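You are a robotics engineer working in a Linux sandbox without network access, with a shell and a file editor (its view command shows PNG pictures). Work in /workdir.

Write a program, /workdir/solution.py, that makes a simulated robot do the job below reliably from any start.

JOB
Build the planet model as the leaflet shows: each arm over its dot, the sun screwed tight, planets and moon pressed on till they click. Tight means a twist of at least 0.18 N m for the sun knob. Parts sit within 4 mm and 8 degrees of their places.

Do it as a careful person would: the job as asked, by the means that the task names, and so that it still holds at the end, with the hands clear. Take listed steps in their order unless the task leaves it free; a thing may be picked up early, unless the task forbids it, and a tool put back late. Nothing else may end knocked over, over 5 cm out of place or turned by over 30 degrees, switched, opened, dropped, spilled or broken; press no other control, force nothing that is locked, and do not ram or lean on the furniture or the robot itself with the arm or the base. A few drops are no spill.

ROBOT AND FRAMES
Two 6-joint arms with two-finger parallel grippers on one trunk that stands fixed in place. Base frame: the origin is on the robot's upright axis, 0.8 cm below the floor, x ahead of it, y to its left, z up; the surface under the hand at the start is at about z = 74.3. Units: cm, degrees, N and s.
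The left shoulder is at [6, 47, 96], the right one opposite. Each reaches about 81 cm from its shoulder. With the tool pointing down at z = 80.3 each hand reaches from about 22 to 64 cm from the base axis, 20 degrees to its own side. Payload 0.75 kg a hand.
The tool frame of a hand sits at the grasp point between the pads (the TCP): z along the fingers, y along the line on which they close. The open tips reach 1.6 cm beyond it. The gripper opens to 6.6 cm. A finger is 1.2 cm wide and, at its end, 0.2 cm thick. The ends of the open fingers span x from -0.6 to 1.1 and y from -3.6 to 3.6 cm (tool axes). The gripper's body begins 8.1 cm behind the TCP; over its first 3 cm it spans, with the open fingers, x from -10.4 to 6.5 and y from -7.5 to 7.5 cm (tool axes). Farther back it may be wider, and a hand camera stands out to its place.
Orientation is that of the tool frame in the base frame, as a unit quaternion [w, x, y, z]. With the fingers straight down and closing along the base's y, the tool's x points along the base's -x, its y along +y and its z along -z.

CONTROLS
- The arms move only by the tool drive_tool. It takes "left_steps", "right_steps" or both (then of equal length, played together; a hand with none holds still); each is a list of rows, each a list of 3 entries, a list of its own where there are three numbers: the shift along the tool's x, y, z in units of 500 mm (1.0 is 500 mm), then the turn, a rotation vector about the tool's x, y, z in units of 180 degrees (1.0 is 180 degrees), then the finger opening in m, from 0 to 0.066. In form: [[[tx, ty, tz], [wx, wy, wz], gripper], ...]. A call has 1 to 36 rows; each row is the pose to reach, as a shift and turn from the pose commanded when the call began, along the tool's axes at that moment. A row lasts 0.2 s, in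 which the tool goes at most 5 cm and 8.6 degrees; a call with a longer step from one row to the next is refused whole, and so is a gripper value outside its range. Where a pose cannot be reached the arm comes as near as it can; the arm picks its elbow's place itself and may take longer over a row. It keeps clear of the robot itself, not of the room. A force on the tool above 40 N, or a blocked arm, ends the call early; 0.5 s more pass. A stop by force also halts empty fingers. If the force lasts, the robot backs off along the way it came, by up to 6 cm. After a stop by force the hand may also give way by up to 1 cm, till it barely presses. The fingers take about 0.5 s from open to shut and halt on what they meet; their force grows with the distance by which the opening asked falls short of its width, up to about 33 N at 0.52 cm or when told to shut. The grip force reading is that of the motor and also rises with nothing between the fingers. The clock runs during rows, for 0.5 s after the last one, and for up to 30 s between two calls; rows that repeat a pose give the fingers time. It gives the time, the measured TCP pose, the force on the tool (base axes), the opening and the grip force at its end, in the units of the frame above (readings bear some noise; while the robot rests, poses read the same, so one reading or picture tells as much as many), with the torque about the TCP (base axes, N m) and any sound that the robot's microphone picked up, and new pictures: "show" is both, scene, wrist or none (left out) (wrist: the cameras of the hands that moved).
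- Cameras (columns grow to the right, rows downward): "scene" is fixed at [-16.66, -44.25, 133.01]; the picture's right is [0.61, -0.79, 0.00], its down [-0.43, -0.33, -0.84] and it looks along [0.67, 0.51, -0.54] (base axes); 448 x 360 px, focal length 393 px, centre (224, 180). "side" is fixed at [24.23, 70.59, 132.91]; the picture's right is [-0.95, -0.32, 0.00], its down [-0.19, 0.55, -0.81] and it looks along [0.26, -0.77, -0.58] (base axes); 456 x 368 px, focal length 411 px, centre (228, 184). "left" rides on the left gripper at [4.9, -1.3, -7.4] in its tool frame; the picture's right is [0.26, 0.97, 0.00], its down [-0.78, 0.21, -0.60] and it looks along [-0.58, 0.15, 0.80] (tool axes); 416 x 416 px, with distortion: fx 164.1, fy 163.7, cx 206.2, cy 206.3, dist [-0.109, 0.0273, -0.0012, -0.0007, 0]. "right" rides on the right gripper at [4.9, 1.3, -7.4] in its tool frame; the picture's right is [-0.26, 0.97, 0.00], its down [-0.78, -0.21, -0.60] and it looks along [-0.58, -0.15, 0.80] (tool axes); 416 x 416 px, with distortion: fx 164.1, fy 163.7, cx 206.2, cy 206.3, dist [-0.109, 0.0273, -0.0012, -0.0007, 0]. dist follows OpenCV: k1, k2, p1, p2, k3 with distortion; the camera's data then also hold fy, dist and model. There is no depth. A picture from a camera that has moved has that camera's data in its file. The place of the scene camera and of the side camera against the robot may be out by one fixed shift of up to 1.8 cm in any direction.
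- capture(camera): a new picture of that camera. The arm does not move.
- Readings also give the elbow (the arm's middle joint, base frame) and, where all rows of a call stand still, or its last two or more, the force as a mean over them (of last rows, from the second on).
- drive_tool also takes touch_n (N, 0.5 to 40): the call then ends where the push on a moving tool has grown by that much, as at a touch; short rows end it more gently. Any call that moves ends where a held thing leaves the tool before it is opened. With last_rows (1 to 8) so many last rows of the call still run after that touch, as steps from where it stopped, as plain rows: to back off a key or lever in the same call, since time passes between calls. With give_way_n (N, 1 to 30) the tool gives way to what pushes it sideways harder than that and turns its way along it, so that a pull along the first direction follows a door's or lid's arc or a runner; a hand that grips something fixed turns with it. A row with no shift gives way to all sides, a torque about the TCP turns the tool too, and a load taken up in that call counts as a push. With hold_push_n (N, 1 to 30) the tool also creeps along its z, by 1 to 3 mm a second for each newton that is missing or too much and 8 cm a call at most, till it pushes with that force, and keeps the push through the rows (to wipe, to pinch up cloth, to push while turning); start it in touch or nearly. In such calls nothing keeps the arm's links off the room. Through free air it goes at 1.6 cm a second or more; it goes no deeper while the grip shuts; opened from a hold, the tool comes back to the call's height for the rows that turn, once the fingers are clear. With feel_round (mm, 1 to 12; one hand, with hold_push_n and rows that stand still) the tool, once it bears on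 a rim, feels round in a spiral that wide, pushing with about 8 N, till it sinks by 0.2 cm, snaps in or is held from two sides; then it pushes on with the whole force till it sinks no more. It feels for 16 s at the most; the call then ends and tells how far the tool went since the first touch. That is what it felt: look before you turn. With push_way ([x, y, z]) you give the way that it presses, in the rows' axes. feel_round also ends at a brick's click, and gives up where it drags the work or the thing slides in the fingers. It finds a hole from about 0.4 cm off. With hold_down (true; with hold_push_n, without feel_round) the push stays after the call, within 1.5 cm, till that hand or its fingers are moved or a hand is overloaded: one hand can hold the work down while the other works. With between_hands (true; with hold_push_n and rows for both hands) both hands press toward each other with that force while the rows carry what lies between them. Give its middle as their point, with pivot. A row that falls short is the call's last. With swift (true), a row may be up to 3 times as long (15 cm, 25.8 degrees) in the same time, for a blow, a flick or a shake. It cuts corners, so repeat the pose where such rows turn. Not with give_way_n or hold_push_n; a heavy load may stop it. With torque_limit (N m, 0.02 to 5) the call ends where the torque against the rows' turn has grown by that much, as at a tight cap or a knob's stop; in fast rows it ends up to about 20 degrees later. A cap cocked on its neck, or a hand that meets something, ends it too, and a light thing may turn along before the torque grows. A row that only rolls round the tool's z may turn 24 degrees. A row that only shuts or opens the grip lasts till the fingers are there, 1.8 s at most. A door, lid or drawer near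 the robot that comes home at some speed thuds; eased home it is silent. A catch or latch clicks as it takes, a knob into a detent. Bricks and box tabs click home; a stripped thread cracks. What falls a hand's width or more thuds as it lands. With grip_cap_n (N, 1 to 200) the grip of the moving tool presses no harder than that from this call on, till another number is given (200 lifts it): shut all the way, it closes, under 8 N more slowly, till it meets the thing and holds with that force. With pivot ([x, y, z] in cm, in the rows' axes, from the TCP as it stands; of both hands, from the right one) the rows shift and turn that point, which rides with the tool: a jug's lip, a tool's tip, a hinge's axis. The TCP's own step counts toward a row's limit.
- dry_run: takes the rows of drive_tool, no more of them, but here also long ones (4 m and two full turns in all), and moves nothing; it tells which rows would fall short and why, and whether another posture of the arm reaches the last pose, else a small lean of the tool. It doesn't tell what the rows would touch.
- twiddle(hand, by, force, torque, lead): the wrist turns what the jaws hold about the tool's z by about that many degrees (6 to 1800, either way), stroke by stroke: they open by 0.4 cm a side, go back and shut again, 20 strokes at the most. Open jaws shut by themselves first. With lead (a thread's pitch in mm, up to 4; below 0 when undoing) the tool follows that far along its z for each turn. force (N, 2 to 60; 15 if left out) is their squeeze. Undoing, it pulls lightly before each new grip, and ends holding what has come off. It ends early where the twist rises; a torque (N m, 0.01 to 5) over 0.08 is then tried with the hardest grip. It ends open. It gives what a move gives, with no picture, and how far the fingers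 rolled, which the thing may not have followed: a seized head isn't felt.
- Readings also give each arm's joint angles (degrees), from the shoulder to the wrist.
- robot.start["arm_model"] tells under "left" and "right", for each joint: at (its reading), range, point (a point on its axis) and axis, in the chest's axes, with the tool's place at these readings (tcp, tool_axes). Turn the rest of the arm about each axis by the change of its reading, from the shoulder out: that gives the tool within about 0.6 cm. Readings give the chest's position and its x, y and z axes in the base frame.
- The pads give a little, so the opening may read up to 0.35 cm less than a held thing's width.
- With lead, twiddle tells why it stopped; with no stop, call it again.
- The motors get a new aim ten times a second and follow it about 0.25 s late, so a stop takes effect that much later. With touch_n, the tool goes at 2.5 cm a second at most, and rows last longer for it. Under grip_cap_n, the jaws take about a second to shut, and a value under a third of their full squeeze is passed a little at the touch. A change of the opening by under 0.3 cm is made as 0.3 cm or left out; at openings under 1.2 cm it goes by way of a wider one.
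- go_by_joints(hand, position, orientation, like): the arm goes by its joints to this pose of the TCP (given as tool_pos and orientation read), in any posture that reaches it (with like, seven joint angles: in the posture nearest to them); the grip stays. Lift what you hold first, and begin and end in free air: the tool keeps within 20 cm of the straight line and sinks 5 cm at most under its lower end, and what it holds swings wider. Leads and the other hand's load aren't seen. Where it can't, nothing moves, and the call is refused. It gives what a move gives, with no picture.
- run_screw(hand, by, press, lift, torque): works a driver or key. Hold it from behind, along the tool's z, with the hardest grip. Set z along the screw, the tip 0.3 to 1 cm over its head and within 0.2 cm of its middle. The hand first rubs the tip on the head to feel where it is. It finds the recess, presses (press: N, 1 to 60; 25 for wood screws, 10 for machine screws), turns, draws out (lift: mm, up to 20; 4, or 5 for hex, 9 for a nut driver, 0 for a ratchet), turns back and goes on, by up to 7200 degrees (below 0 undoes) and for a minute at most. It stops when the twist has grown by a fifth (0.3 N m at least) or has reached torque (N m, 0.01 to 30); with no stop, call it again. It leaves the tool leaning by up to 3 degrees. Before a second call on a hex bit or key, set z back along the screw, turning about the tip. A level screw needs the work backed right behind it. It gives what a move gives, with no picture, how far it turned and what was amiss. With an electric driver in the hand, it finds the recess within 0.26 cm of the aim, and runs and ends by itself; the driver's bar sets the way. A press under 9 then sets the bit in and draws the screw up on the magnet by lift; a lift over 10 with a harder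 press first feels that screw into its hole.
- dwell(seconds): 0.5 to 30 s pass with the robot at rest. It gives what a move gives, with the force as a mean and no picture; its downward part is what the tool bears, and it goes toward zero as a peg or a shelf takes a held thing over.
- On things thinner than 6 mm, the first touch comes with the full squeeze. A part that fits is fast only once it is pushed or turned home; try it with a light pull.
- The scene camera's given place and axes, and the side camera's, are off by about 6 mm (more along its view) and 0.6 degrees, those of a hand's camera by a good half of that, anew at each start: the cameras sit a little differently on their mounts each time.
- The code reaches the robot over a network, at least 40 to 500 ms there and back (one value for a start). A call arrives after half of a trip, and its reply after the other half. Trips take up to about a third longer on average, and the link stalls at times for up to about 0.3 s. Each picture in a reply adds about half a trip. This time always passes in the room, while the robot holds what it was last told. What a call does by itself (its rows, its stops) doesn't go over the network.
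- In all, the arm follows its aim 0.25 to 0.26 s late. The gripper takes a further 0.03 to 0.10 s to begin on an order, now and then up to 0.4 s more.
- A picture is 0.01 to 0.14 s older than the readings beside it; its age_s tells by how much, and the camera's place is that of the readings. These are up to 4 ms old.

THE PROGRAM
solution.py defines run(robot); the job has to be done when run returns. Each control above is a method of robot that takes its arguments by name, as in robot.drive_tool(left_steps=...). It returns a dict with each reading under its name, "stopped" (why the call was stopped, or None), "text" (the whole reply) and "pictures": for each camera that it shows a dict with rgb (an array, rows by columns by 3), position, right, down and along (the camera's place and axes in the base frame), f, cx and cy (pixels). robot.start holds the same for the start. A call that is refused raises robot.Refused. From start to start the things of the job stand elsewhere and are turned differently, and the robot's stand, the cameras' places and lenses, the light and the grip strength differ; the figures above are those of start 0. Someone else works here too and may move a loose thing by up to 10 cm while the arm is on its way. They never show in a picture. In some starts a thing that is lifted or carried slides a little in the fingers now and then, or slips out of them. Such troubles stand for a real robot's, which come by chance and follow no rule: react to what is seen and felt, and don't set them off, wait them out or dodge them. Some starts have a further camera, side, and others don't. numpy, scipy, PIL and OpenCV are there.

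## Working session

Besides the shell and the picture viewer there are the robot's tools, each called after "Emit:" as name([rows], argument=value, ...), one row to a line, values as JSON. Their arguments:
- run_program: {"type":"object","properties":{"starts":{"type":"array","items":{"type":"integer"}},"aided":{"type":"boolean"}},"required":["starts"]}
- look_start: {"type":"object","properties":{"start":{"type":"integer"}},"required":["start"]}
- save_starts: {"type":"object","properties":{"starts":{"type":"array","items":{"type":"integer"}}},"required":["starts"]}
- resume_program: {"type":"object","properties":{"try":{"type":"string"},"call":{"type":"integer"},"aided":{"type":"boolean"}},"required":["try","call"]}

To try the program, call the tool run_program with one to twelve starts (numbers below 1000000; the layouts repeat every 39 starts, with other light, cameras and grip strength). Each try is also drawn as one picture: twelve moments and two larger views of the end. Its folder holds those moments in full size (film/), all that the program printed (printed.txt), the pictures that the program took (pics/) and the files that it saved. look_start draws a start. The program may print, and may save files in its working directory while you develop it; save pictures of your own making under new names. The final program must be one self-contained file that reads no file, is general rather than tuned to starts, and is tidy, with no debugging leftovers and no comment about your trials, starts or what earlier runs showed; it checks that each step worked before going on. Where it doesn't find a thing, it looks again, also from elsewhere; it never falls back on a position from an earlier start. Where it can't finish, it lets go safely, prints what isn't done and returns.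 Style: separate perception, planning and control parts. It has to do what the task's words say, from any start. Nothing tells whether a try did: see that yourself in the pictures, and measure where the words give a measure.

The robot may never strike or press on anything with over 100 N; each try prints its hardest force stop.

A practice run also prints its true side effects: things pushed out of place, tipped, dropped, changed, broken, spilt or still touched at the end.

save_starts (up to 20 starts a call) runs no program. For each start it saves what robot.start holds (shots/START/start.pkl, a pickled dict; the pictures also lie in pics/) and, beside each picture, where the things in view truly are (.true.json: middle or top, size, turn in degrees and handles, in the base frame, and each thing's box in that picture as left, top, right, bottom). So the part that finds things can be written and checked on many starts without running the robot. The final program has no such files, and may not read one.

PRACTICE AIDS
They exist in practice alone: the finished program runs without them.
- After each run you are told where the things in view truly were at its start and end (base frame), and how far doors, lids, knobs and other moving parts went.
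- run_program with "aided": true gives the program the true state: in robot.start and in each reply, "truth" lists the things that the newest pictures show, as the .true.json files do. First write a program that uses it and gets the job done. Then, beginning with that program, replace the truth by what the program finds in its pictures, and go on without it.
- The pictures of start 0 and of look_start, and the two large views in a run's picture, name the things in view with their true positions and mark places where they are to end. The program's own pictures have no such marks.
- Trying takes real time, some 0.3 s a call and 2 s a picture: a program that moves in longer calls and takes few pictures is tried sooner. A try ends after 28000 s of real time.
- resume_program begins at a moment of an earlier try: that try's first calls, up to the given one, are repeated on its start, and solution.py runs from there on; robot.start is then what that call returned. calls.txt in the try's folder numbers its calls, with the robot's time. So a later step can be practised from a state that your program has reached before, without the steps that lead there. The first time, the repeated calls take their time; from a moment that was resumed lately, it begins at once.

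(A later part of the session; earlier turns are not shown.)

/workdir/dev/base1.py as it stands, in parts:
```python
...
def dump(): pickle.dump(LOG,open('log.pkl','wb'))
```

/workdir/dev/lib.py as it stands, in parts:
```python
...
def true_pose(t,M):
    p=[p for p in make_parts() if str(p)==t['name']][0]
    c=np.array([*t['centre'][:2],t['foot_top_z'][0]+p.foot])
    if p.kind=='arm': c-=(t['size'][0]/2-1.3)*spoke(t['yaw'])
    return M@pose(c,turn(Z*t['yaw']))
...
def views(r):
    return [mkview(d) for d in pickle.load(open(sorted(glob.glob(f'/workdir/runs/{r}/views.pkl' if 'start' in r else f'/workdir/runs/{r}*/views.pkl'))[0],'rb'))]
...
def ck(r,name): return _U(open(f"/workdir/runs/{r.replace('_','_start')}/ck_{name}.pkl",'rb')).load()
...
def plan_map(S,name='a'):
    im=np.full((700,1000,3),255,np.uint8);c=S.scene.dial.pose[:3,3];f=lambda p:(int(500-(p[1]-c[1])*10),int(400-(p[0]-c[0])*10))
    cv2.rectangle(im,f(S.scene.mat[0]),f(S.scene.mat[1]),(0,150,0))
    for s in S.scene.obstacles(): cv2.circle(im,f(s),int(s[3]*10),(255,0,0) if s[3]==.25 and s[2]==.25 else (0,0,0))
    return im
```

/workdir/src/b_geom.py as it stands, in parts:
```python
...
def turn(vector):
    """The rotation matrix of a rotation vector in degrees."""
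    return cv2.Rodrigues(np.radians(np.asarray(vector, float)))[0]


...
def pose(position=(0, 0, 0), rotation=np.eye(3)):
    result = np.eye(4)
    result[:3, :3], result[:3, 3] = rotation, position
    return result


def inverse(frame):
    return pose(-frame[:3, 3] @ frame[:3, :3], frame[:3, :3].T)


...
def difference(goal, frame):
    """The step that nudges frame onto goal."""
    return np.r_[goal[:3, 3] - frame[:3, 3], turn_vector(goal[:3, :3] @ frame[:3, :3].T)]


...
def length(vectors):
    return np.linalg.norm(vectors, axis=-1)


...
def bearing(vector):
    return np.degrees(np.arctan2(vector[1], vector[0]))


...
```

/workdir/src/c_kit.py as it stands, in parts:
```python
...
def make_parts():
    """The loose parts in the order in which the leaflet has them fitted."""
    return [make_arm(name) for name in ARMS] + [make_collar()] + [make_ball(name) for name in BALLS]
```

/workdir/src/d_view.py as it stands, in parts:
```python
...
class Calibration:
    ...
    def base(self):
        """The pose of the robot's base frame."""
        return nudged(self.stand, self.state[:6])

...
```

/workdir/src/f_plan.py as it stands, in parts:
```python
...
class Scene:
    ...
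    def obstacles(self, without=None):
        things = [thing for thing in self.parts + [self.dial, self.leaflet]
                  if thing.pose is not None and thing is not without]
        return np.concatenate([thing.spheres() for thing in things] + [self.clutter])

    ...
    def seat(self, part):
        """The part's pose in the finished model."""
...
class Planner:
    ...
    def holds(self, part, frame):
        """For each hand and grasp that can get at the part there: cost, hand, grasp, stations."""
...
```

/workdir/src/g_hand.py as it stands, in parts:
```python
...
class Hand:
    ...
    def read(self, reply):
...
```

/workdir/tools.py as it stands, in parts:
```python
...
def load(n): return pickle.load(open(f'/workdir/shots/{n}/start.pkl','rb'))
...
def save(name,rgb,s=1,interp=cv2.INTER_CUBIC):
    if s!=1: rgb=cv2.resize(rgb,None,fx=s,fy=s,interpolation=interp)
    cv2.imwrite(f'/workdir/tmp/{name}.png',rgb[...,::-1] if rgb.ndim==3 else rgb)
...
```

View /workdir/tmp/a.png

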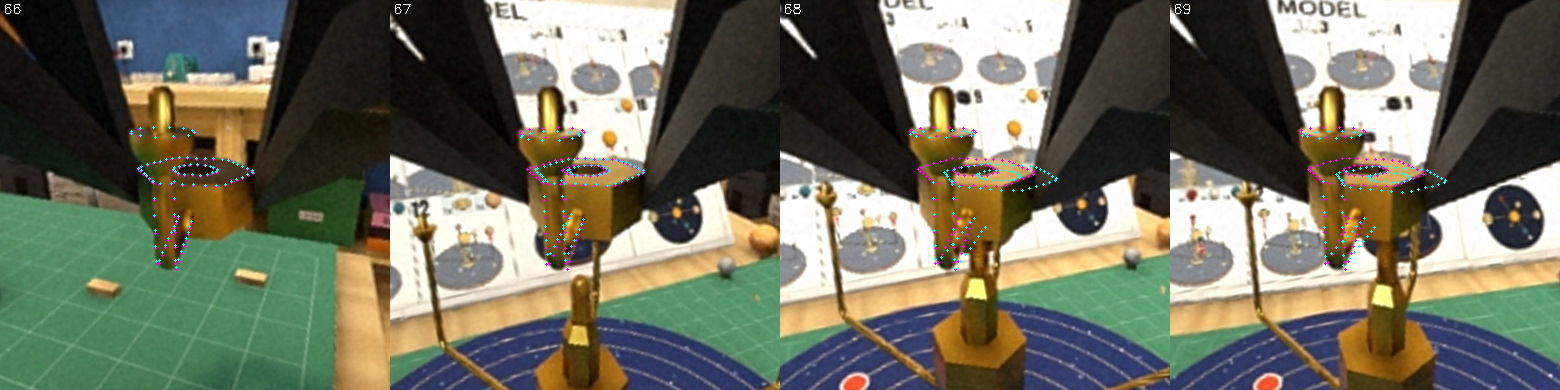

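```bash
cd /workdir; cat > dev/y4.py <<'E'
from lib import *
P={str(p):p for p in make_parts()};out=[];n=0
for r in sorted(glob.glob('/workdir/runs/02[4-8]*')):
    V=pickle.load(open(f'{r}/views.pkl','rb'));prev=None
    for i,v in enumerate(V[:-1]):
        if v['by']!='check_hold' or v['load'] not in v['truth']:
            if v['load']=='None': prev=None
            continue
        p=P[v['load']];T=v['truth'];td=T['star dial'];d=v['poses']['star dial']
        M=d@inverse(pose([*td['centre'][:2],td['foot_top_z'][0]],turn(Z*td['yaw'])))
        tool=v['pose']@inverse(v['mount']);t=T[v['load']]
        f=true_pose(t,M);h=inverse(tool)@f
        out.append((r[14:],i,v,h,prev is None));n+=prev is None
        if prev is not None:
            e=h[:3,3]-prev[0][:3,3]
            if abs((tool[:3,:3]@e)[2])>.2 or abs(t['tilt']-prev[1])>2: print(r[14:],i,v['load'],'tool',e,'dz %.2f'%(tool[:3,:3]@e)[2],'tilt',prev[1],t['tilt'],'est',difference(V[i+1]['hold'],v['hold']) if V[i+1]['side']==v['side'] else '','z %.1f'%f[2,3])
        else:
            e=h[:3,3]-v['hold'][:3,3]
            if abs((tool[:3,:3]@e)[2])>.25 or t['tilt']>3: print(r[14:],i,v['load'],'FIRST',e,'dz %.2f'%(tool[:3,:3]@e)[2],'tilt',t['tilt'],'est',difference(V[i+1]['hold'],v['hold']) if V[i+1]['side']==v['side'] else '')
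        prev=(h,t['tilt'])
print(n,len(out));pickle.dump(out,open('/workdir/tmp/holds.pkl','wb'))
E
cd dev; python3 y4.py | sed 's/  */ /g'
```

```text
024_start1 28 jupiter arm tool [0. 0.17 0.53] dz -0.48 tilt 1 3 est [ 0.11 -0.01 0.03 0.78 0.27 1.61] z 14.9
024_start1 43 earth arm FIRST [-0.79 0.03 0.52] dz -0.91 tilt 6 est [ 0.01 -0.05 -0.03 0.08 -0.07 -0.29]
024_start1 44 earth arm tool [ 0.82 -0.06 -0.52] dz 0.89 tilt 6 0 est [ 0.03 -0. -0.02 0.02 0.1 0.39] z 15.5
024_start1 45 earth arm tool [-0.25 -0.08 0.18] dz -0.29 tilt 0 2 est [-0. -0.02 -0.02 -0.28 0.08 0.93] z 13.6
024_start10 27 jupiter arm FIRST [-0.3 0.12 0.2 ] dz -0.34 tilt 1 est [-0.01 0.01 0. 0.28 -0.08 -0.37]
024_start10 43 earth arm FIRST [0.05 0.33 1.2 ] dz -1.09 tilt 6 est [ 0.02 0.01 0.03 0.06 0. -0.27]
024_start10 44 earth arm tool [-0.26 -0.48 -1.19] dz 0.90 tilt 6 0 est [ 0.01 -0.01 -0.02 0.04 0.08 0.15] z 5.4
024_start10 50 earth arm FIRST [-0.66 -0. 0.9 ] dz -1.10 tilt 6 est [-0.04 -0.05 0.01 -0.09 -0.14 0.4 ]
024_start10 51 earth arm tool [ 0.49 -0.05 -0.7 ] dz 0.85 tilt 6 1 est [ 0. 0.01 -0. 0.19 -0.05 0.03] z 14.5
024_start2 19 saturn arm FIRST [-0.13 0.09 0.25] dz -0.28 tilt 1 est [-0.02 -0.03 -0.01 0.09 0.01 -0.12]
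024_start2 26 saturn arm FIRST [-0.13 -0.02 0.68] dz -0.64 tilt 3 est [ 0.03 -0.01 0.01 -0.53 0.03 0.62]
024_start2 27 saturn arm tool [ 0.06 0. -0.41] dz 0.37 tilt 3 2 est [ 0. 0.01 0. -0.1 -0.01 -0.04] z 14.4
024_start2 34 jupiter arm FIRST [-0.57 0. 0.54] dz -0.73 tilt 4 est [-0.05 0. 0. 0.11 0.01 -0.28]
024_start2 35 jupiter arm tool [ 0.52 -0.06 -0.54] dz 0.70 tilt 4 1 est [-0.03 -0.02 0.01 0.04 0. -0.12] z 15.0
024_start3 19 saturn arm FIRST [-0.62 -0.24 0.45] dz -0.73 tilt 3 est [-0.03 -0. -0.02 -0.17 0.01 0.32]
024_start3 20 saturn arm tool [ 0.52 0.28 -0.34] dz 0.55 tilt 3 1 est [-0.01 0. 0.02 0.11 0. -0.18] z 14.7
024_start3 34 jupiter arm FIRST [-0.19 0.17 0.69] dz -0.69 tilt 4 est [ 0.04 0.01 -0.01 -0.23 -0.03 0.25]
024_start3 35 jupiter arm tool [ 0.08 -0.13 -0.45] dz 0.41 tilt 4 1 est [-0. -0. 0.01 0.14 0.03 0.08] z 14.6
024_start3 88 spacer collar FIRST [-0.17 -0.12 -0.04] dz -0.07 tilt 10 est [-0.09 -0.01 -0.05 0.44 0.01 -0.61]
024_start3 89 spacer collar tool [ 0.09 0.11 -0.07] dz 0.10 tilt 10 4 est [-0. 0.06 -0.01 0.02 -0.04 -0.02] z 15.1
024_start4 27 jupiter arm FIRST [-0.13 0.05 0.55] dz -0.55 tilt 4 est [ 0.01 -0. 0.03 -0.36 -0.06 0.66]
024_start4 28 jupiter arm tool [ 0.17 -0.09 -0.47] dz 0.50 tilt 4 1 est [-0.01 0.01 -0. 0.01 -0.05 -0.13] z 15.5
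024_start4 43 earth arm FIRST [-0.85 0.01 0.64] dz -1.04 tilt 5 est [-0. 0.02 -0.03 0.31 -0.01 -0.53]
024_start4 44 earth arm tool [ 0.79 -0.02 -0.5 ] dz 0.86 tilt 5 1 est [ 0.01 -0.02 0.01 0.14 -0.03 0.03] z 14.9
024_start4 45 earth arm tool [ 0.18 -0.1 -0.14] dz 0.22 tilt 1 1 est [ 0.01 0.01 0. 0.08 -0.03 0.12] z 13.8
024_start4 72 mercury arm tool [-0.07 0.01 0.29] dz -0.28 tilt 0 3 est [-0. -0.02 0.04 0.12 0.08 -0.05] z 5.3
024_start4 107 sun knob FIRST [-0.12 0.03 0.28] dz -0.30 tilt 0 est [ 0.04 0.02 0.03 -0. 0. 0. ]
024_start5 19 saturn arm FIRST [-0.16 -0.01 0.26] dz -0.31 tilt 0 est [ 0. -0.03 0.02 -0.14 0.01 0.29]
024_start5 36 mars arm tool [-0.31 -0.22 0.64] dz -0.71 tilt 0 3 est [-0.02 -0.06 0.03 -0.07 -0.24 0.39] z 14.1
024_start5 43 earth arm FIRST [-0.25 0.06 0.24] dz -0.34 tilt 1 est [-0. 0. -0.02 0.23 -0.01 -0.17]
024_start5 44 earth arm tool [ 0.29 -0.12 -0.1 ] dz 0.23 tilt 1 1 est [ 0.02 -0.02 -0. 0.3 -0.03 -0.01] z 14.9
024_start5 89 sun knob tool [-0.35 0.02 0.45] dz -0.57 tilt 1 5 est [-0.02 0. -0.01 -0. -0. 0. ] z 14.6
024_start8 19 saturn arm FIRST [ 0.44 -0.12 0.41] dz -0.59 tilt 3 est [-0.01 -0.04 0.02 0.13 -0.01 0.05]
024_start8 20 saturn arm tool [-0.5 0.05 -0.32] dz 0.54 tilt 3 1 est [-0.01 0.01 0.03 0.05 -0.02 -0.04] z 14.9
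024_start8 27 jupiter arm FIRST [-0.48 0.17 0.51] dz -0.67 tilt 4 est [ 0.01 -0. 0.02 -0.16 0.01 0.4 ]
024_start8 28 jupiter arm tool [ 0.48 -0.16 -0.43] dz 0.58 tilt 4 1 est [-0.03 0.02 0.01 0.13 0.01 -0.32] z 15.2
024_start8 51 earth arm tool [ 0.03 0.07 -0.21] dz 0.21 tilt 1 0 est [-0.02 -0. 0.03 -0.1 0.07 0.44] z 15.1
024_start9 19 saturn arm FIRST [-0.41 -0.07 0.64] dz -0.75 tilt 3 est [ 0.01 -0.02 0.03 -0.15 0.02 0.38]
024_start9 20 saturn arm tool [ 0.4 0.13 -0.58] dz 0.69 tilt 3 1 est [-0.02 0. 0.03 0.18 0. -0.45] z 15.2
024_start9 27 jupiter arm FIRST [-0.09 0.08 0.77] dz -0.73 tilt 4 est [-0.02 -0.01 0.03 0.07 -0.05 0.03]
024_start9 28 jupiter arm tool [ 0.14 -0.12 -0.67] dz 0.65 tilt 4 0 est [ 0.01 -0.01 0.02 -0.03 0.01 0.14] z 15.0
024_start9 43 earth arm FIRST [-0.15 -0.03 0.22] dz -0.26 tilt 1 est [-0.02 -0. 0. -0.06 0.07 0.4 ]
024_start9 91 sun knob FIRST [-0.11 -0.08 0.28] dz -0.30 tilt 0 est [ 0.04 -0. 0.03 -0. 0. 0. ]
024_start9 114 venus ball FIRST [-4.88 -1.52 9.49] dz -10.67 tilt 0 est [0. 0. 0. 0. 0. 0.]
026_start10 31 moon ball FIRST [-0.07 0.11 0.39] dz -0.36 tilt 1 est [ 0.07 0. 0.04 0. 0. -0. ]
026_start10 47 earth ball FIRST [-0.58 0.16 0.48] dz 0.08 tilt 179 est [ 0.21 -0.04 -0.09 0. -0. 0. ]
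028_start0 20 saturn arm tool [-0.5 0.33 0.46] dz -0.65 tilt 0 3 est [-0.01 0.01 0.05 0.06 0.12 -0.14] z 14.5
028_start0 43 mars arm tool [ 0.06 -0.13 0.56] dz -0.42 tilt 1 3 est [-0.03 -0.03 -0.05 0.65 -1.91 0.46] z 14.6
028_start0 44 mars arm tool [ 0.02 -0.04 -0.32] dz 0.27 tilt 3 1 est [ 0.02 0. -0.04 -0.14 -0.82 -0.12] z 13.6
028_start0 50 earth arm FIRST [-0.07 -0.08 0.33] dz -0.31 tilt 2 est [ 0.08 -0.01 -0.02 0.55 -0.25 -0.52]
028_start0 51 earth arm tool [ 0.2 0.03 -0.22] dz 0.29 tilt 2 1 est [-0. -0.01 0.02 0.37 -0.59 0.18] z 15.0
028_start11 34 jupiter arm FIRST [-0.63 0.05 0.49] dz -0.76 tilt 4 est [-0.01 -0.02 -0.01 0.09 0.14 -0.27]
028_start11 35 jupiter arm tool [ 0.54 -0.13 -0.41] dz 0.63 tilt 4 0 est [-0.08 0.01 0.14 -0.49 -0.07 0.78] z 15.8
028_start11 50 earth arm FIRST [-0.63 0.09 0.74] dz -0.96 tilt 6 est [ 0.04 -0.02 0. 0. 0.36 1.04]
028_start11 51 earth arm tool [ 0.61 -0.09 -0.73] dz 0.94 tilt 6 0 est [ 0.07 -0.04 -0.13 0.73 1.94 0.4 ] z 16.1
028_start12 19 saturn arm FIRST [-0.59 0.19 0.43] dz -0.70 tilt 3 est [-0.04 -0.03 0.11 0.45 -0. -0.72]
028_start12 20 saturn arm tool [ 0.31 -0.13 -0.06] dz 0.23 tilt 3 2 est [ 0.06 -0. -0.12 -0.06 0.24 -0.07] z 16.5
028_start12 21 saturn arm tool [ 0.15 -0.09 -0.19] dz 0.24 tilt 2 1 est [ 0.02 -0.01 -0.04 -0.01 0.19 -0.06] z 13.5
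028_start12 27 jupiter arm FIRST [-0.52 0.08 0.52] dz -0.72 tilt 4 est [-0.1 0.05 0.1 -0. 0.14 0.09]
028_start12 28 jupiter arm tool [ 0.52 0.03 -0.39] dz 0.60 tilt 4 1 est [ 0.06 -0.01 -0.09 -0.39 0.05 0.42] z 15.4
028_start12 43 earth arm FIRST [-0.84 0.06 0.63] dz -1.00 tilt 5 est [ 0.01 0.03 -0.08 -0.1 0.64 0.92]
028_start12 44 earth arm tool [ 0.77 -0.11 -0.5 ] dz 0.82 tilt 5 1 est [-0.02 0. 0.02 0.15 -0.6 0.24] z 15.7
028_start14 19 saturn arm FIRST [-0. -0.34 0.34] dz -0.33 tilt 1 est [ 0.05 -0. 0.07 -0.26 -0.17 0.36]
028_start14 43 earth arm FIRST [-0.22 0.15 0.21] dz -0.30 tilt 1 est [ 0.09 0.01 -0.01 -0.02 0.26 1.79]
028_start14 44 earth arm tool [ 0.26 -0.17 -0.11] dz 0.22 tilt 1 1 est [-0.01 -0.02 0.03 0.42 -0.42 0.11] z 15.0
028_start14 117 venus ball FIRST [ 0.39 0.01 -0.11] dz 0.34 tilt 1 est [ 0.15 -0.09 0.12 -0. 0. 0. ]
028_start16 27 jupiter arm FIRST [-0.38 0.17 0.39] dz -0.52 tilt 3 est [-0.09 -0.03 0.07 0.13 0. -0.15]
028_start16 28 jupiter arm tool [ 0.32 -0.22 -0.22] dz 0.33 tilt 3 1 est [-0.07 -0.04 0.09 0.02 0.03 -0.16] z 15.9
028_start16 43 earth arm FIRST [-0.79 0.03 0.79] dz -1.11 tilt 5 est [-0.01 -0.02 -0.02 -0.22 0.9 0.03]
028_start16 44 earth arm tool [ 0.79 -0.08 -0.61] dz 0.92 tilt 5 2 est [-0.02 -0.01 0.03 0.55 -1.34 0.67] z 15.1
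028_start18 27 saturn arm tool [-0.52 0.15 0.59] dz -0.77 tilt 1 4 est [-0.08 -0.02 0.12 -0.44 0.22 0.65] z 14.2
028_start18 34 jupiter arm FIRST [-0.47 0.18 0.61] dz -0.78 tilt 4 est [ 0.11 0.01 -0.01 0.12 -0.06 -0.3 ]
028_start18 35 jupiter arm tool [ 0.48 -0.34 -0.4 ] dz 0.58 tilt 4 1 est [-0.04 -0.01 0.07 0.2 0.06 -0.59] z 14.7
028_start18 50 earth arm FIRST [-0.92 0.06 0.66] dz -1.10 tilt 6 est [-0.01 0.01 -0.08 0.24 0.53 -0.46]
028_start18 51 earth arm tool [ 0.92 -0.07 -0.53] dz 0.95 tilt 6 0 est [-0.03 -0.01 0.02 0.16 -0.68 0.19] z 15.6
028_start18 182 moon ball FIRST [-0.11 -0.16 0.29] dz -0.22 tilt 79 est [ 0. -0.02 -0. 0. -0. 0. ]
028_start18 183 moon ball tool [ 0.15 -0. 0.08] dz -0.11 tilt 79 70 est [0. 0. 0. 0. 0. 0.] z 5.1
028_start18 193 moon ball FIRST [-0. -0.1 0.24] dz -0.21 tilt 76 est [-0.02 0.01 -0.01 -0. -0. 0. ]
028_start18 194 moon ball tool [ 0.06 -0. -0.18] dz 0.07 tilt 76 4 est [-0.03 -0. 0.01 -0. -0. -0. ] z 5.8
028_start28 50 earth arm FIRST [-0.25 0.02 0.23] dz -0.33 tilt 1 est [-0.01 0.02 0.01 0.28 0.36 0.3 ]
028_start28 51 earth arm tool [ 0.23 -0.09 -0.12] dz 0.23 tilt 1 1 est [ 0.03 -0. -0.06 0.33 -0.6 0.35] z 15.8
028_start28 151 venus ball tool [-0.09 -0.05 0.07] dz -0.11 tilt 0 5 est [ 0.01 0.03 0.01 -0. -0. 0. ] z 14.0
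028_start28 154 venus ball tool [-0.07 0.1 0.01] dz -0.06 tilt 5 10 est [ 0. -0.01 0. -0. -0. 0. ] z 14.5
028_start28 160 venus ball tool [-0.02 -0.04 0.02] dz -0.03 tilt 16 19 est [ 0. -0. -0. -0. 0. 0.] z 13.9
028_start28 163 venus ball tool [0.01 0.08 0. ] dz 0.01 tilt 19 22 est [ 0. -0.01 0. -0. -0. 0. ] z 14.1
028_start30 19 saturn arm FIRST [-0.15 0.02 0.23] dz -0.27 tilt 1 est [-0.01 -0.05 0.04 0.15 0.1 -0.15]
028_start30 43 earth arm FIRST [-0.18 0.11 1.18] dz -1.19 tilt 6 est [ 0.01 -0.05 0.01 0.39 -0.1 0.46]
028_start30 44 earth arm tool [ 0.18 -0.23 -1.02] dz 1.01 tilt 6 0 est [-0.01 0.01 0.02 0.11 0.05 -0.16] z 14.9
028_start35 22 saturn arm tool [-0.25 -0.09 -0.16] dz 0.27 tilt 1 0 est [-0.09 0.01 0.15 -0.02 -0.16 0.09] z 13.6
028_start35 52 venus arm tool [-0.35 -0.26 0.42] dz -0.52 tilt 0 2 est [-0.11 0.01 0.3 -0.55 -1.66 0.28] z 15.2
028_start7 43 earth arm FIRST [-0.17 -0.3 0.25] dz -0.31 tilt 1 est [ 0.01 -0.01 -0.05 -0.32 0.46 0.27]
028_start7 60 mercury arm tool [ 0.15 -0.09 0.39] dz -0.20 tilt 0 3 est [ 0.02 0.02 -0.05 -4.29 -0.02 5.6 ] z 5.3
194 717
```

```bash
cd /workdir/dev; cat > /tmp/a.py <<'E'
exec(open('/workdir/dev/lib.py').read())
S=ck('028_12','moonball');p=[p for p in S.scene.parts if str(p)=='moon ball'][0];pl=S.planner
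print(p.pose[:3,3],S.scene.dial.pose[:3,3],S.scene.mat)
for th in (0,1):
    pl.thorough=th;print(len(pl.holds(p,p.pose)),len(pl.holds(p,S.scene.seat(p))))
o=S.scene.obstacles(p);print(o[length(o[:,:3]-p.pose[:3,3])<2.5])
ims=[plan_map(S)]
S=ck('028_7','mercuryarm1');p=S.scene.parts[5];pl=S.planner
for h in S.hands: h.load=None
p.pose=pose([-10.57,5.8,2.29],turn(Z*(81+bearing(S.hands[0].calibration.base()[:3,0]))))
for th in (0,1):
    pl.thorough=th;print(len(pl.holds(p,p.pose)),len(pl.holds(p,S.scene.seat(p))))
ims.append(plan_map(S))
V=pickle.load(open(f'/workdir/runs/028_start7/views.pkl','rb'))
W=pickle.load(open(f'/workdir/runs/028_start12/views.pkl','rb'))
a=np.hstack([cv2.resize(i,None,fx=.75,fy=.75,interpolation=cv2.INTER_AREA) for i in ims])
b=np.hstack([cv2.resize(v['rgb'],(375,375)) for v in (W[154],W[155],V[75],V[77])])
save('a',np.vstack([a,b]))
E
python3 /tmp/a.py
```

```text
[  4.39 -25.67   0.93] [-4.2   2.31  0.  ] [[-22.8  -31.57  -0.8 ]
 [ 10.6   35.83   0.  ]]
0 19
0 62
[[  5.   -26.57   0.25   0.25]
 [  5.   -26.37   0.25   0.25]
 [  5.2  -26.37   0.25   0.25]
 [  5.2  -26.17   0.25   0.25]
 [  5.4  -26.37   0.25   0.25]
 [  5.4  -26.17   0.25   0.25]
 [  5.4  -25.97   0.25   0.25]
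 [  5.4  -25.77   0.25   0.25]
 [  5.4  -25.57   0.25   0.25]]
0 15
0 60
```

View /workdir/tmp/a.png

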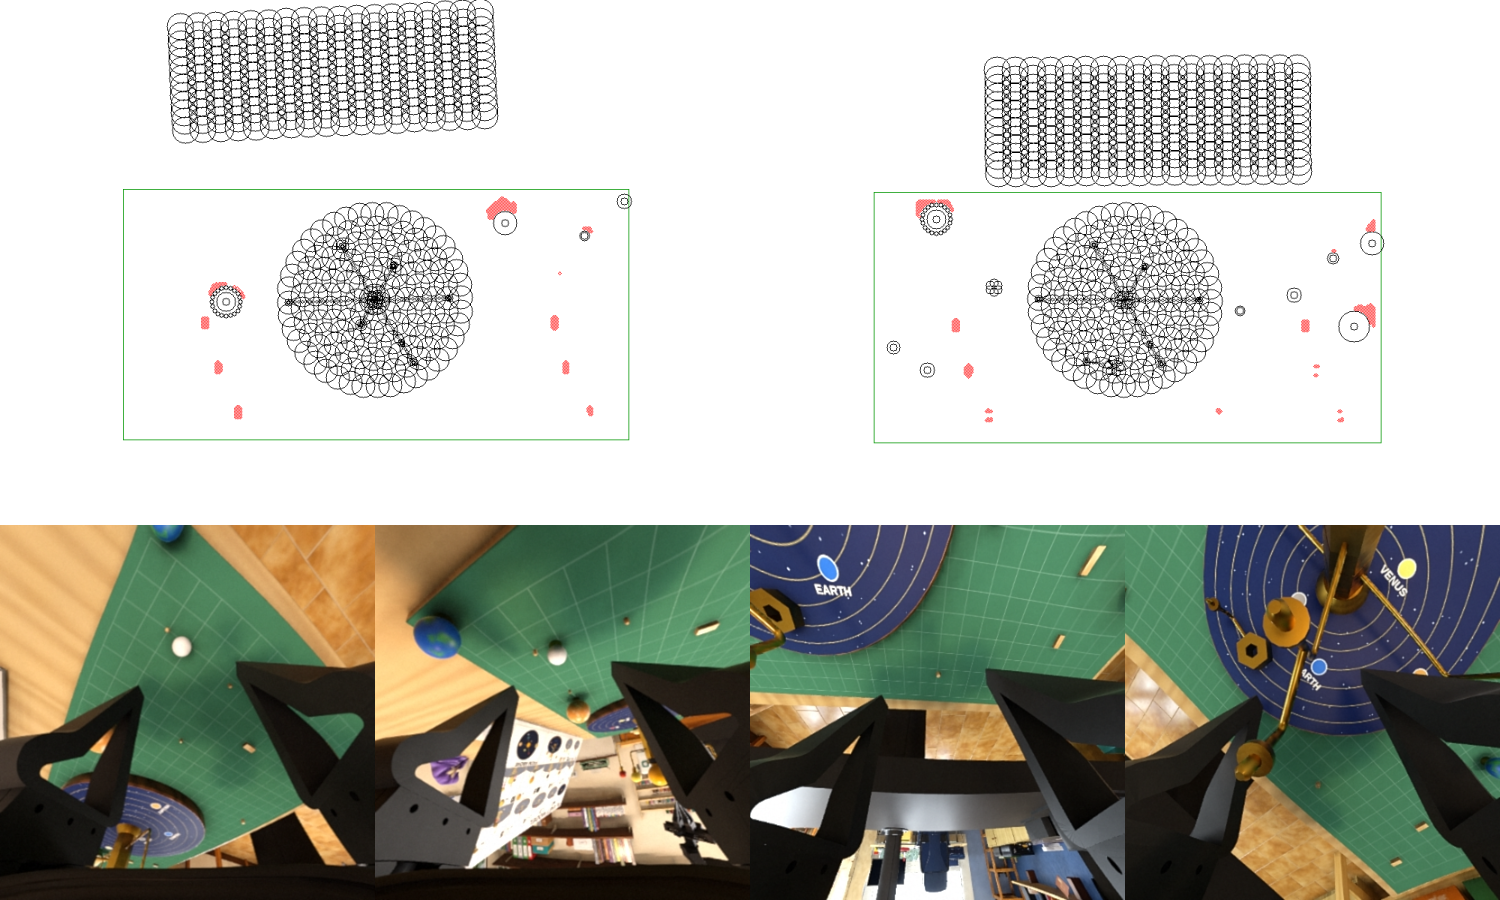

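```bash
cd /workdir; for f in runs/028*/printed.txt; do sed -n '/^sun knob/,/turned/p' $f | grep '  dip\|  in \|turned' | cut -c1-30 | tr '\n' ' '| sed 's/  */ /g'; echo; done; grep -h '  home' runs/028*/printed.txt | sed 's/[][]/ /g' | awk '{printf "%.1f/%.1f ", sqrt($2*$2+$3*$3),$4}'; echo; grep -h '  down' runs/028*/printed.txt | sed 's/[][]/ /g' | awk '$3>0{printf "%s N %.1f/%.1f; ",$3, sqrt($4*$4+$5*$5),$6}'; sed -n 1,135p src/d_view.py
```

```text
 dip [ 0.02 0.06 0.96 -0.03 in [ 0.02 0. 0.65 0.39 turned 2205 False [0.22, -0. 
 dip [-0.01 0.03 0.72 0.22 in [ 0. 0.03 0.71 -0.24 turned 2240 False [-0.37, -0 
 dip [ 0.01 0.02 0.65 0.38 in [ 0.04 0.03 0.63 0.18 turned 2100 False [0.21, 0.1 
 dip [ 0.02 -0.01 0.7 -0.12 in [ 0.02 -0.02 0.68 0.41 turned 2205 False [-0.08, -0 

 dip [0.02 0.03 0.62 0.15 0.3 in [0.03 0.02 0.62 0.21 0.26 turned 2058 False [-0.46, -0 
 dip [-0.03 0.03 0.76 0.12 in [ 0.02 -0. 0.59 0.17 turned 2184 False [0.03, -0. 
 dip [ 0.03 -0.06 0.67 -0.65 in [ 0.06 -0.07 0.66 -0.43 turned 2156 False [-0.43, 0. 


0.1/-0.0 0.1/-0.2 0.0/0.1 0.1/-0.0 0.1/-0.0 0.0/-0.1 0.1/-0.1 0.0/-0.0 0.0/-0.1 0.1/0.0 0.0/0.2 0.0/-0.1 0.1/-0.2 0.1/-0.1 0.1/0.1 0.1/0.0 0.1/0.1 0.1/0.1 0.0/-0.1 0.1/0.1 0.1/-0.1 0.1/-0.1 0.1/-0.1 0.1/0.1 0.0/-0.0 0.1/-0.1 0.1/-0.1 0.1/-0.1 0.1/-0.1 0.0/-0.1 0.0/0.1 0.0/0.0 0.0/-0.1 0.1/0.0 0.1/-0.3 0.3/0.1 0.2/-0.1 0.2/-0.0 0.1/-0.1 0.1/-0.0 0.1/-0.1 0.2/0.2 0.0/0.0 0.0/0.0 0.0/0.1 0.0/-0.0 0.0/-0.1 0.0/-0.1 0.0/-0.0 0.2/-0.0 0.1/0.0 0.1/-0.0 0.3/-0.2 0.0/-0.0 0.1/-0.1 0.1/-0.0 0.1/0.0 0.0/0.1 0.0/0.0 0.1/-0.1 0.7/-0.8 0.1/-0.0 0.3/-0.1 0.0/0.1 0.1/-0.0 0.1/0.0 
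3 N 0.4/1.1; 8 N 0.4/1.1; 14 N 0.4/1.0; 3 N 1.0/3.0; 8 N 1.0/3.0; 14 N 1.0/2.9; 3 N 1.8/4.9; 8 N 0.1/-0.5; 3 N 0.7/1.3; 8 N 0.7/1.3; 14 N 0.7/-2.2; 3 N 0.5/1.2; 8 N 0.5/1.1; 14 N 1.0/-2.7; 3 N 0.7/2.3; 8 N 0.7/2.2; 14 N 1.2/-3.2; 3 N 0.3/1.2; 8 N 0.3/1.1; 14 N 0.3/1.0; 3 N 0.6/3.2; 8 N 0.2/-0.2; 3 N 0.6/1.6; 8 N 1.2/-2.0; 3 N 0.3/1.9; 8 N 0.6/-2.7; 
# ======================================================================================
# Perception: where the hand is
# ======================================================================================

# Cross-sections of a finger: z, least and greatest x, inner and outer y beyond the opening.
FINGER = np.array([[-8.1, -2.4, 2.4, 0.7, 3.0],
                   [-6.0, -2.6, 2.8, 0.7, 3.0],
                   [-5.2, -2.55, 2.8, 0.66, 3.0],
                   [-4.0, -2.11, 1.98, 0.54, 2.66],
                   [1.6, -0.1, 0.84, -0.01, 0.24]])


def finger_section(z):
    return [np.interp(z, FINGER[:, 0], column) for column in FINGER.T[1:]]


def finger_corners(z, width, side):
    """The four corners of a finger's cross-section, in the tool's frame."""
    near, far, inner, outer = finger_section(z)
    return np.array([[x, side * (y + width / 2), z] for x in (near, far) for y in (inner, outer)])


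def tone(rgb):
    """Colours as brightness, redness and blueness, scaled so that distances are telling."""
    mixture = np.array([[0.33, 1.4, 0], [0.34, -1.4, -1.1], [0.33, 0, 1.1]])
    return (np.log(np.asarray(rgb) + 20.0) @ mixture).astype(np.float32)


class View:
    """A picture, its lens and the pose of its camera."""

    def __init__(self, picture):
        self.rgb = np.asarray(picture["rgb"], np.float32)
        self.focal = np.array([picture["f"], picture.get("fy", picture["f"])])
        self.centre = np.array([picture["cx"], picture["cy"]]) - 0.35
        self.distortion = np.array(picture.get("dist", np.zeros(5)), float)
        axes = np.array([picture["right"], picture["down"], picture["along"]]).T
        self.pose = pose(picture["position"], Rotation.from_matrix(axes).as_matrix())
        self.clear, self.located = np.ones(self.rgb.shape[:2], np.uint8), False
        mat = self.rgb[mat_mask(self.rgb)]
        self.tones = tone(self.rgb * (MAT_COLOUR / np.median(mat, 0) if len(mat) > 500 else 1))

    @property
    def position(self):
        return self.pose[:3, 3]

    def project(self, points):
        local = apply(inverse(self.pose), points)
        x, y = np.moveaxis(np.clip(local[..., :2] / np.maximum(local[..., 2:], 1e-3), -4, 4), -1, 0)
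        k1, k2, p1, p2, k3 = self.distortion
        r = x * x + y * y
        gain = 1 + r * (k1 + r * (k2 + r * k3))
        bent = np.stack([x * gain + 2 * p1 * x * y + p2 * (r + 2 * x * x),
                         y * gain + 2 * p2 * x * y + p1 * (r + 2 * y * y)], -1)
        return bent * self.focal + self.centre

    def rays(self, pixels):
        """The sight lines of pixels (n x 2), in the camera's axes."""
        if not len(pixels):
            return np.zeros((0, 3))
        flat = cv2.undistortPointsIter(((pixels - self.centre) / self.focal)[:, None], np.eye(3),
                                       self.distortion, None, None, (cv2.TERM_CRITERIA_COUNT, 20, 0))
        return np.c_[flat[:, 0], np.ones(len(flat))]

    def on_level(self, rays, height):
        """Where sight lines meet a level plane."""
        ways = rays @ self.pose[:3, :3].T
        return self.position + ways * (height - self.position[2]) / np.minimum(ways[..., 2:], -1e-3)

    def sample(self, pixels, image=None):
        image = self.rgb if image is None else image
        pixels = np.asarray(pixels, np.float32)
        count = pixels.size // 2
        table = np.resize(pixels, (count // 1024 + 1, 1024, 2))
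        values = cv2.remap(image, table, None, cv2.INTER_LINEAR)
        return values.reshape(-1, *image.shape[2:])[:count].reshape(pixels.shape[:-1] + image.shape[2:])

    def shows(self, pixels):
        """Whether pixels lie in the picture and are not covered by the gripper."""
        return self.sample(pixels, self.clear) > 0

    def mask(self, corners):
        cv2.fillConvexPoly(self.clear, cv2.convexHull(np.round(self.project(corners)).astype(np.int32)), 0)

    def mask_gripper(self, tool, width):
        levels, self.clear = np.arange(-8.1, 1.7, 0.485), np.ones_like(self.clear)
        for side, (low, high) in product((-1, 1), zip(levels, levels[1:])):
            self.mask(apply(tool, np.r_[finger_corners(low, width, side), finger_corners(high, width, side)]))
        self.clear[int(self.project(apply(tool, [-2.6, 0, -6.5]))[1]):] = 0
        self.clear = cv2.erode(self.clear, np.ones((3, 3)), borderValue=0)


def fit_mount(view, width):
    """The camera's pose on the gripper, from the long edges of the two fingers.

    view shows the mean of several pictures, and its pose is the nominal one in the
    tool's frame.
    """
    edges = []
    for side in (-1, 1):
        for corner, top, way in ((0, -4.7, -1), (3, -2.3, 1)):
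            edges += [[finger_corners(z + 0.05 * k * side * way, width, side)[corner] for k in (0, 1)]
                      for z in np.linspace(top, 1.2, 14)]
    edges = np.array(edges)
    grey = np.log(view.rgb.mean(-1) + 60)

    def contrast(shifts, blur):
        pixels = view.project(edges - shifts[:, None, None])
        across = unit(pixels[:, :, 1] - pixels[:, :, 0])[..., ::-1] * [blur, -blur]
        image = cv2.GaussianBlur(grey, (0, 0), blur)
        steps = view.sample(pixels[:, :, 0] - across, image) - view.sample(pixels[:, :, 0] + across, image)
        return np.tanh(steps / 0.3).mean(1)

    shift = np.zeros(3)
    for step, count, blur in ((0.15, 9, 3.0), (0.05, 4, 1.5), (0.015, 4, 1.0)):
        shifts = shift + step * np.array(list(product(range(-count, count + 1), repeat=3)))
        shift = shifts[contrast(shifts, blur).argmax()]
    return shifted(view.pose, shift)


def mat_mask(rgb):
    red, green, blue = np.moveaxis(cv2.GaussianBlur(rgb, (0, 0), 0.8) + 4, -1, 0)
    return (green > 1.2 * red) & (green > 1.1 * blue) & (blue > 0.42 * green) & (green > 25)


def dial_mask(rgb):
    red, green, blue = np.moveaxis(cv2.medianBlur(rgb, 5) + 4, -1, 0)
    return (blue > 1.25 * red) & (blue > 1.3 * green) & (blue > 35)


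def printed_lines(view, ground, margin, strength):
    """Points of thin bright lines on a ground: sight lines through each point, through a
    pixel along its line and through a pixel across it (3 x n x 3)."""
    ground = cv2.morphologyEx(ground.astype(np.uint8), cv2.MORPH_CLOSE, np.ones((5, 5)))
```

```bash
cd /workdir; for f in runs/028*/printed.txt; do awk -v f=$f '/ lean /{h=$1" "$3" "$5" "$7} /  down/{ if($3==8) print substr(f,15,2),h,$0}' $f; done | sed 's/  */ /g'; sed -n '/^mercury arm left/,/spacer/p' runs/028_start12/printed.txt | cut -c1-200 | sed 's/  */ /g' | head -8
```

```text
18 saturn left 30 120 down 7.5 8 [ 0.29 -0.31 1.05 -1.08 -0.89 0.02] [ 0.9 -0.8 19.2]
18 saturn left 30 120 down 5.5 8 [ 0.65 -0.74 2.96 -2.42 -2.16 0.33] [-7.5 7.4 28.5]
18 saturn left 30 120 down 3.5 8 [-0.08 -0. -0.47 -0.11 0.54 0.07] [ 0.4 -0.1 0.2]
18 jupiter right 30 60 down 6.2 8 [ 0.48 0.48 1.32 1.06 -1.23 -0.14] [-3.4 -2. 15.2]
18 earth right 35 90 down 3.6 8 [ 0.44 0.31 1.15 0.66 -1.29 -0.12] [ -7.7 -10.8 17. ]
28 saturn left -45 -60 down 5.5 8 [ 0.39 -0.56 2.19 -1.55 -1.49 -0.21] [-2.9 2. 21.9]
30 venus left 22 -60 down 2.3 8 [ 0.18 -0.25 1.15 -0.62 -0.79 -0.03] [ 1.7 -3.5 20.4]
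30 venus left 22 -60 down 0.0 8 [ 0.24 0.07 -0.16 0.08 -0.03 0.08] [ 4.5 -5.7 8.5]
35 mercury left -45 -90 down 1.0 8 [-1.21 -0.07 -2.03 1.53 1.83 -0.76] [ 0.2 -2. 7. ]
7/ jupiter left -45 60 down 4.2 8 [-0.17 0.6 -2.66 2.66 0.39 0.42] [ 5.3 -5.2 2.5]
mercury arm left lean 35 yb 90 cost 4.0 True 328.1
Setback: the mercury arm is not where it was
checkpoint mercuryarm1 call 246
 found mercury arm [-20.32 4.68 0.66] [-18.08 12.6 0. ] tilt 0 ([31.0, 6.5, 75.4], 102.0, 0, [73.7, 77.1]) [64, 65, 66, 67]
mercury arm left lean 35 yb 90 cost 4.5 True 395.3
 fit 68 True [ 0.01 -0. 0.01 -0.16 -0.07 -0.03]
 fit 69 True [ 0.01 0. 0.02 -0.26 0.04 0.1 ]
 fit 70 True [ 0. 0. 0.02 -0.11 0.38 0.15]
```

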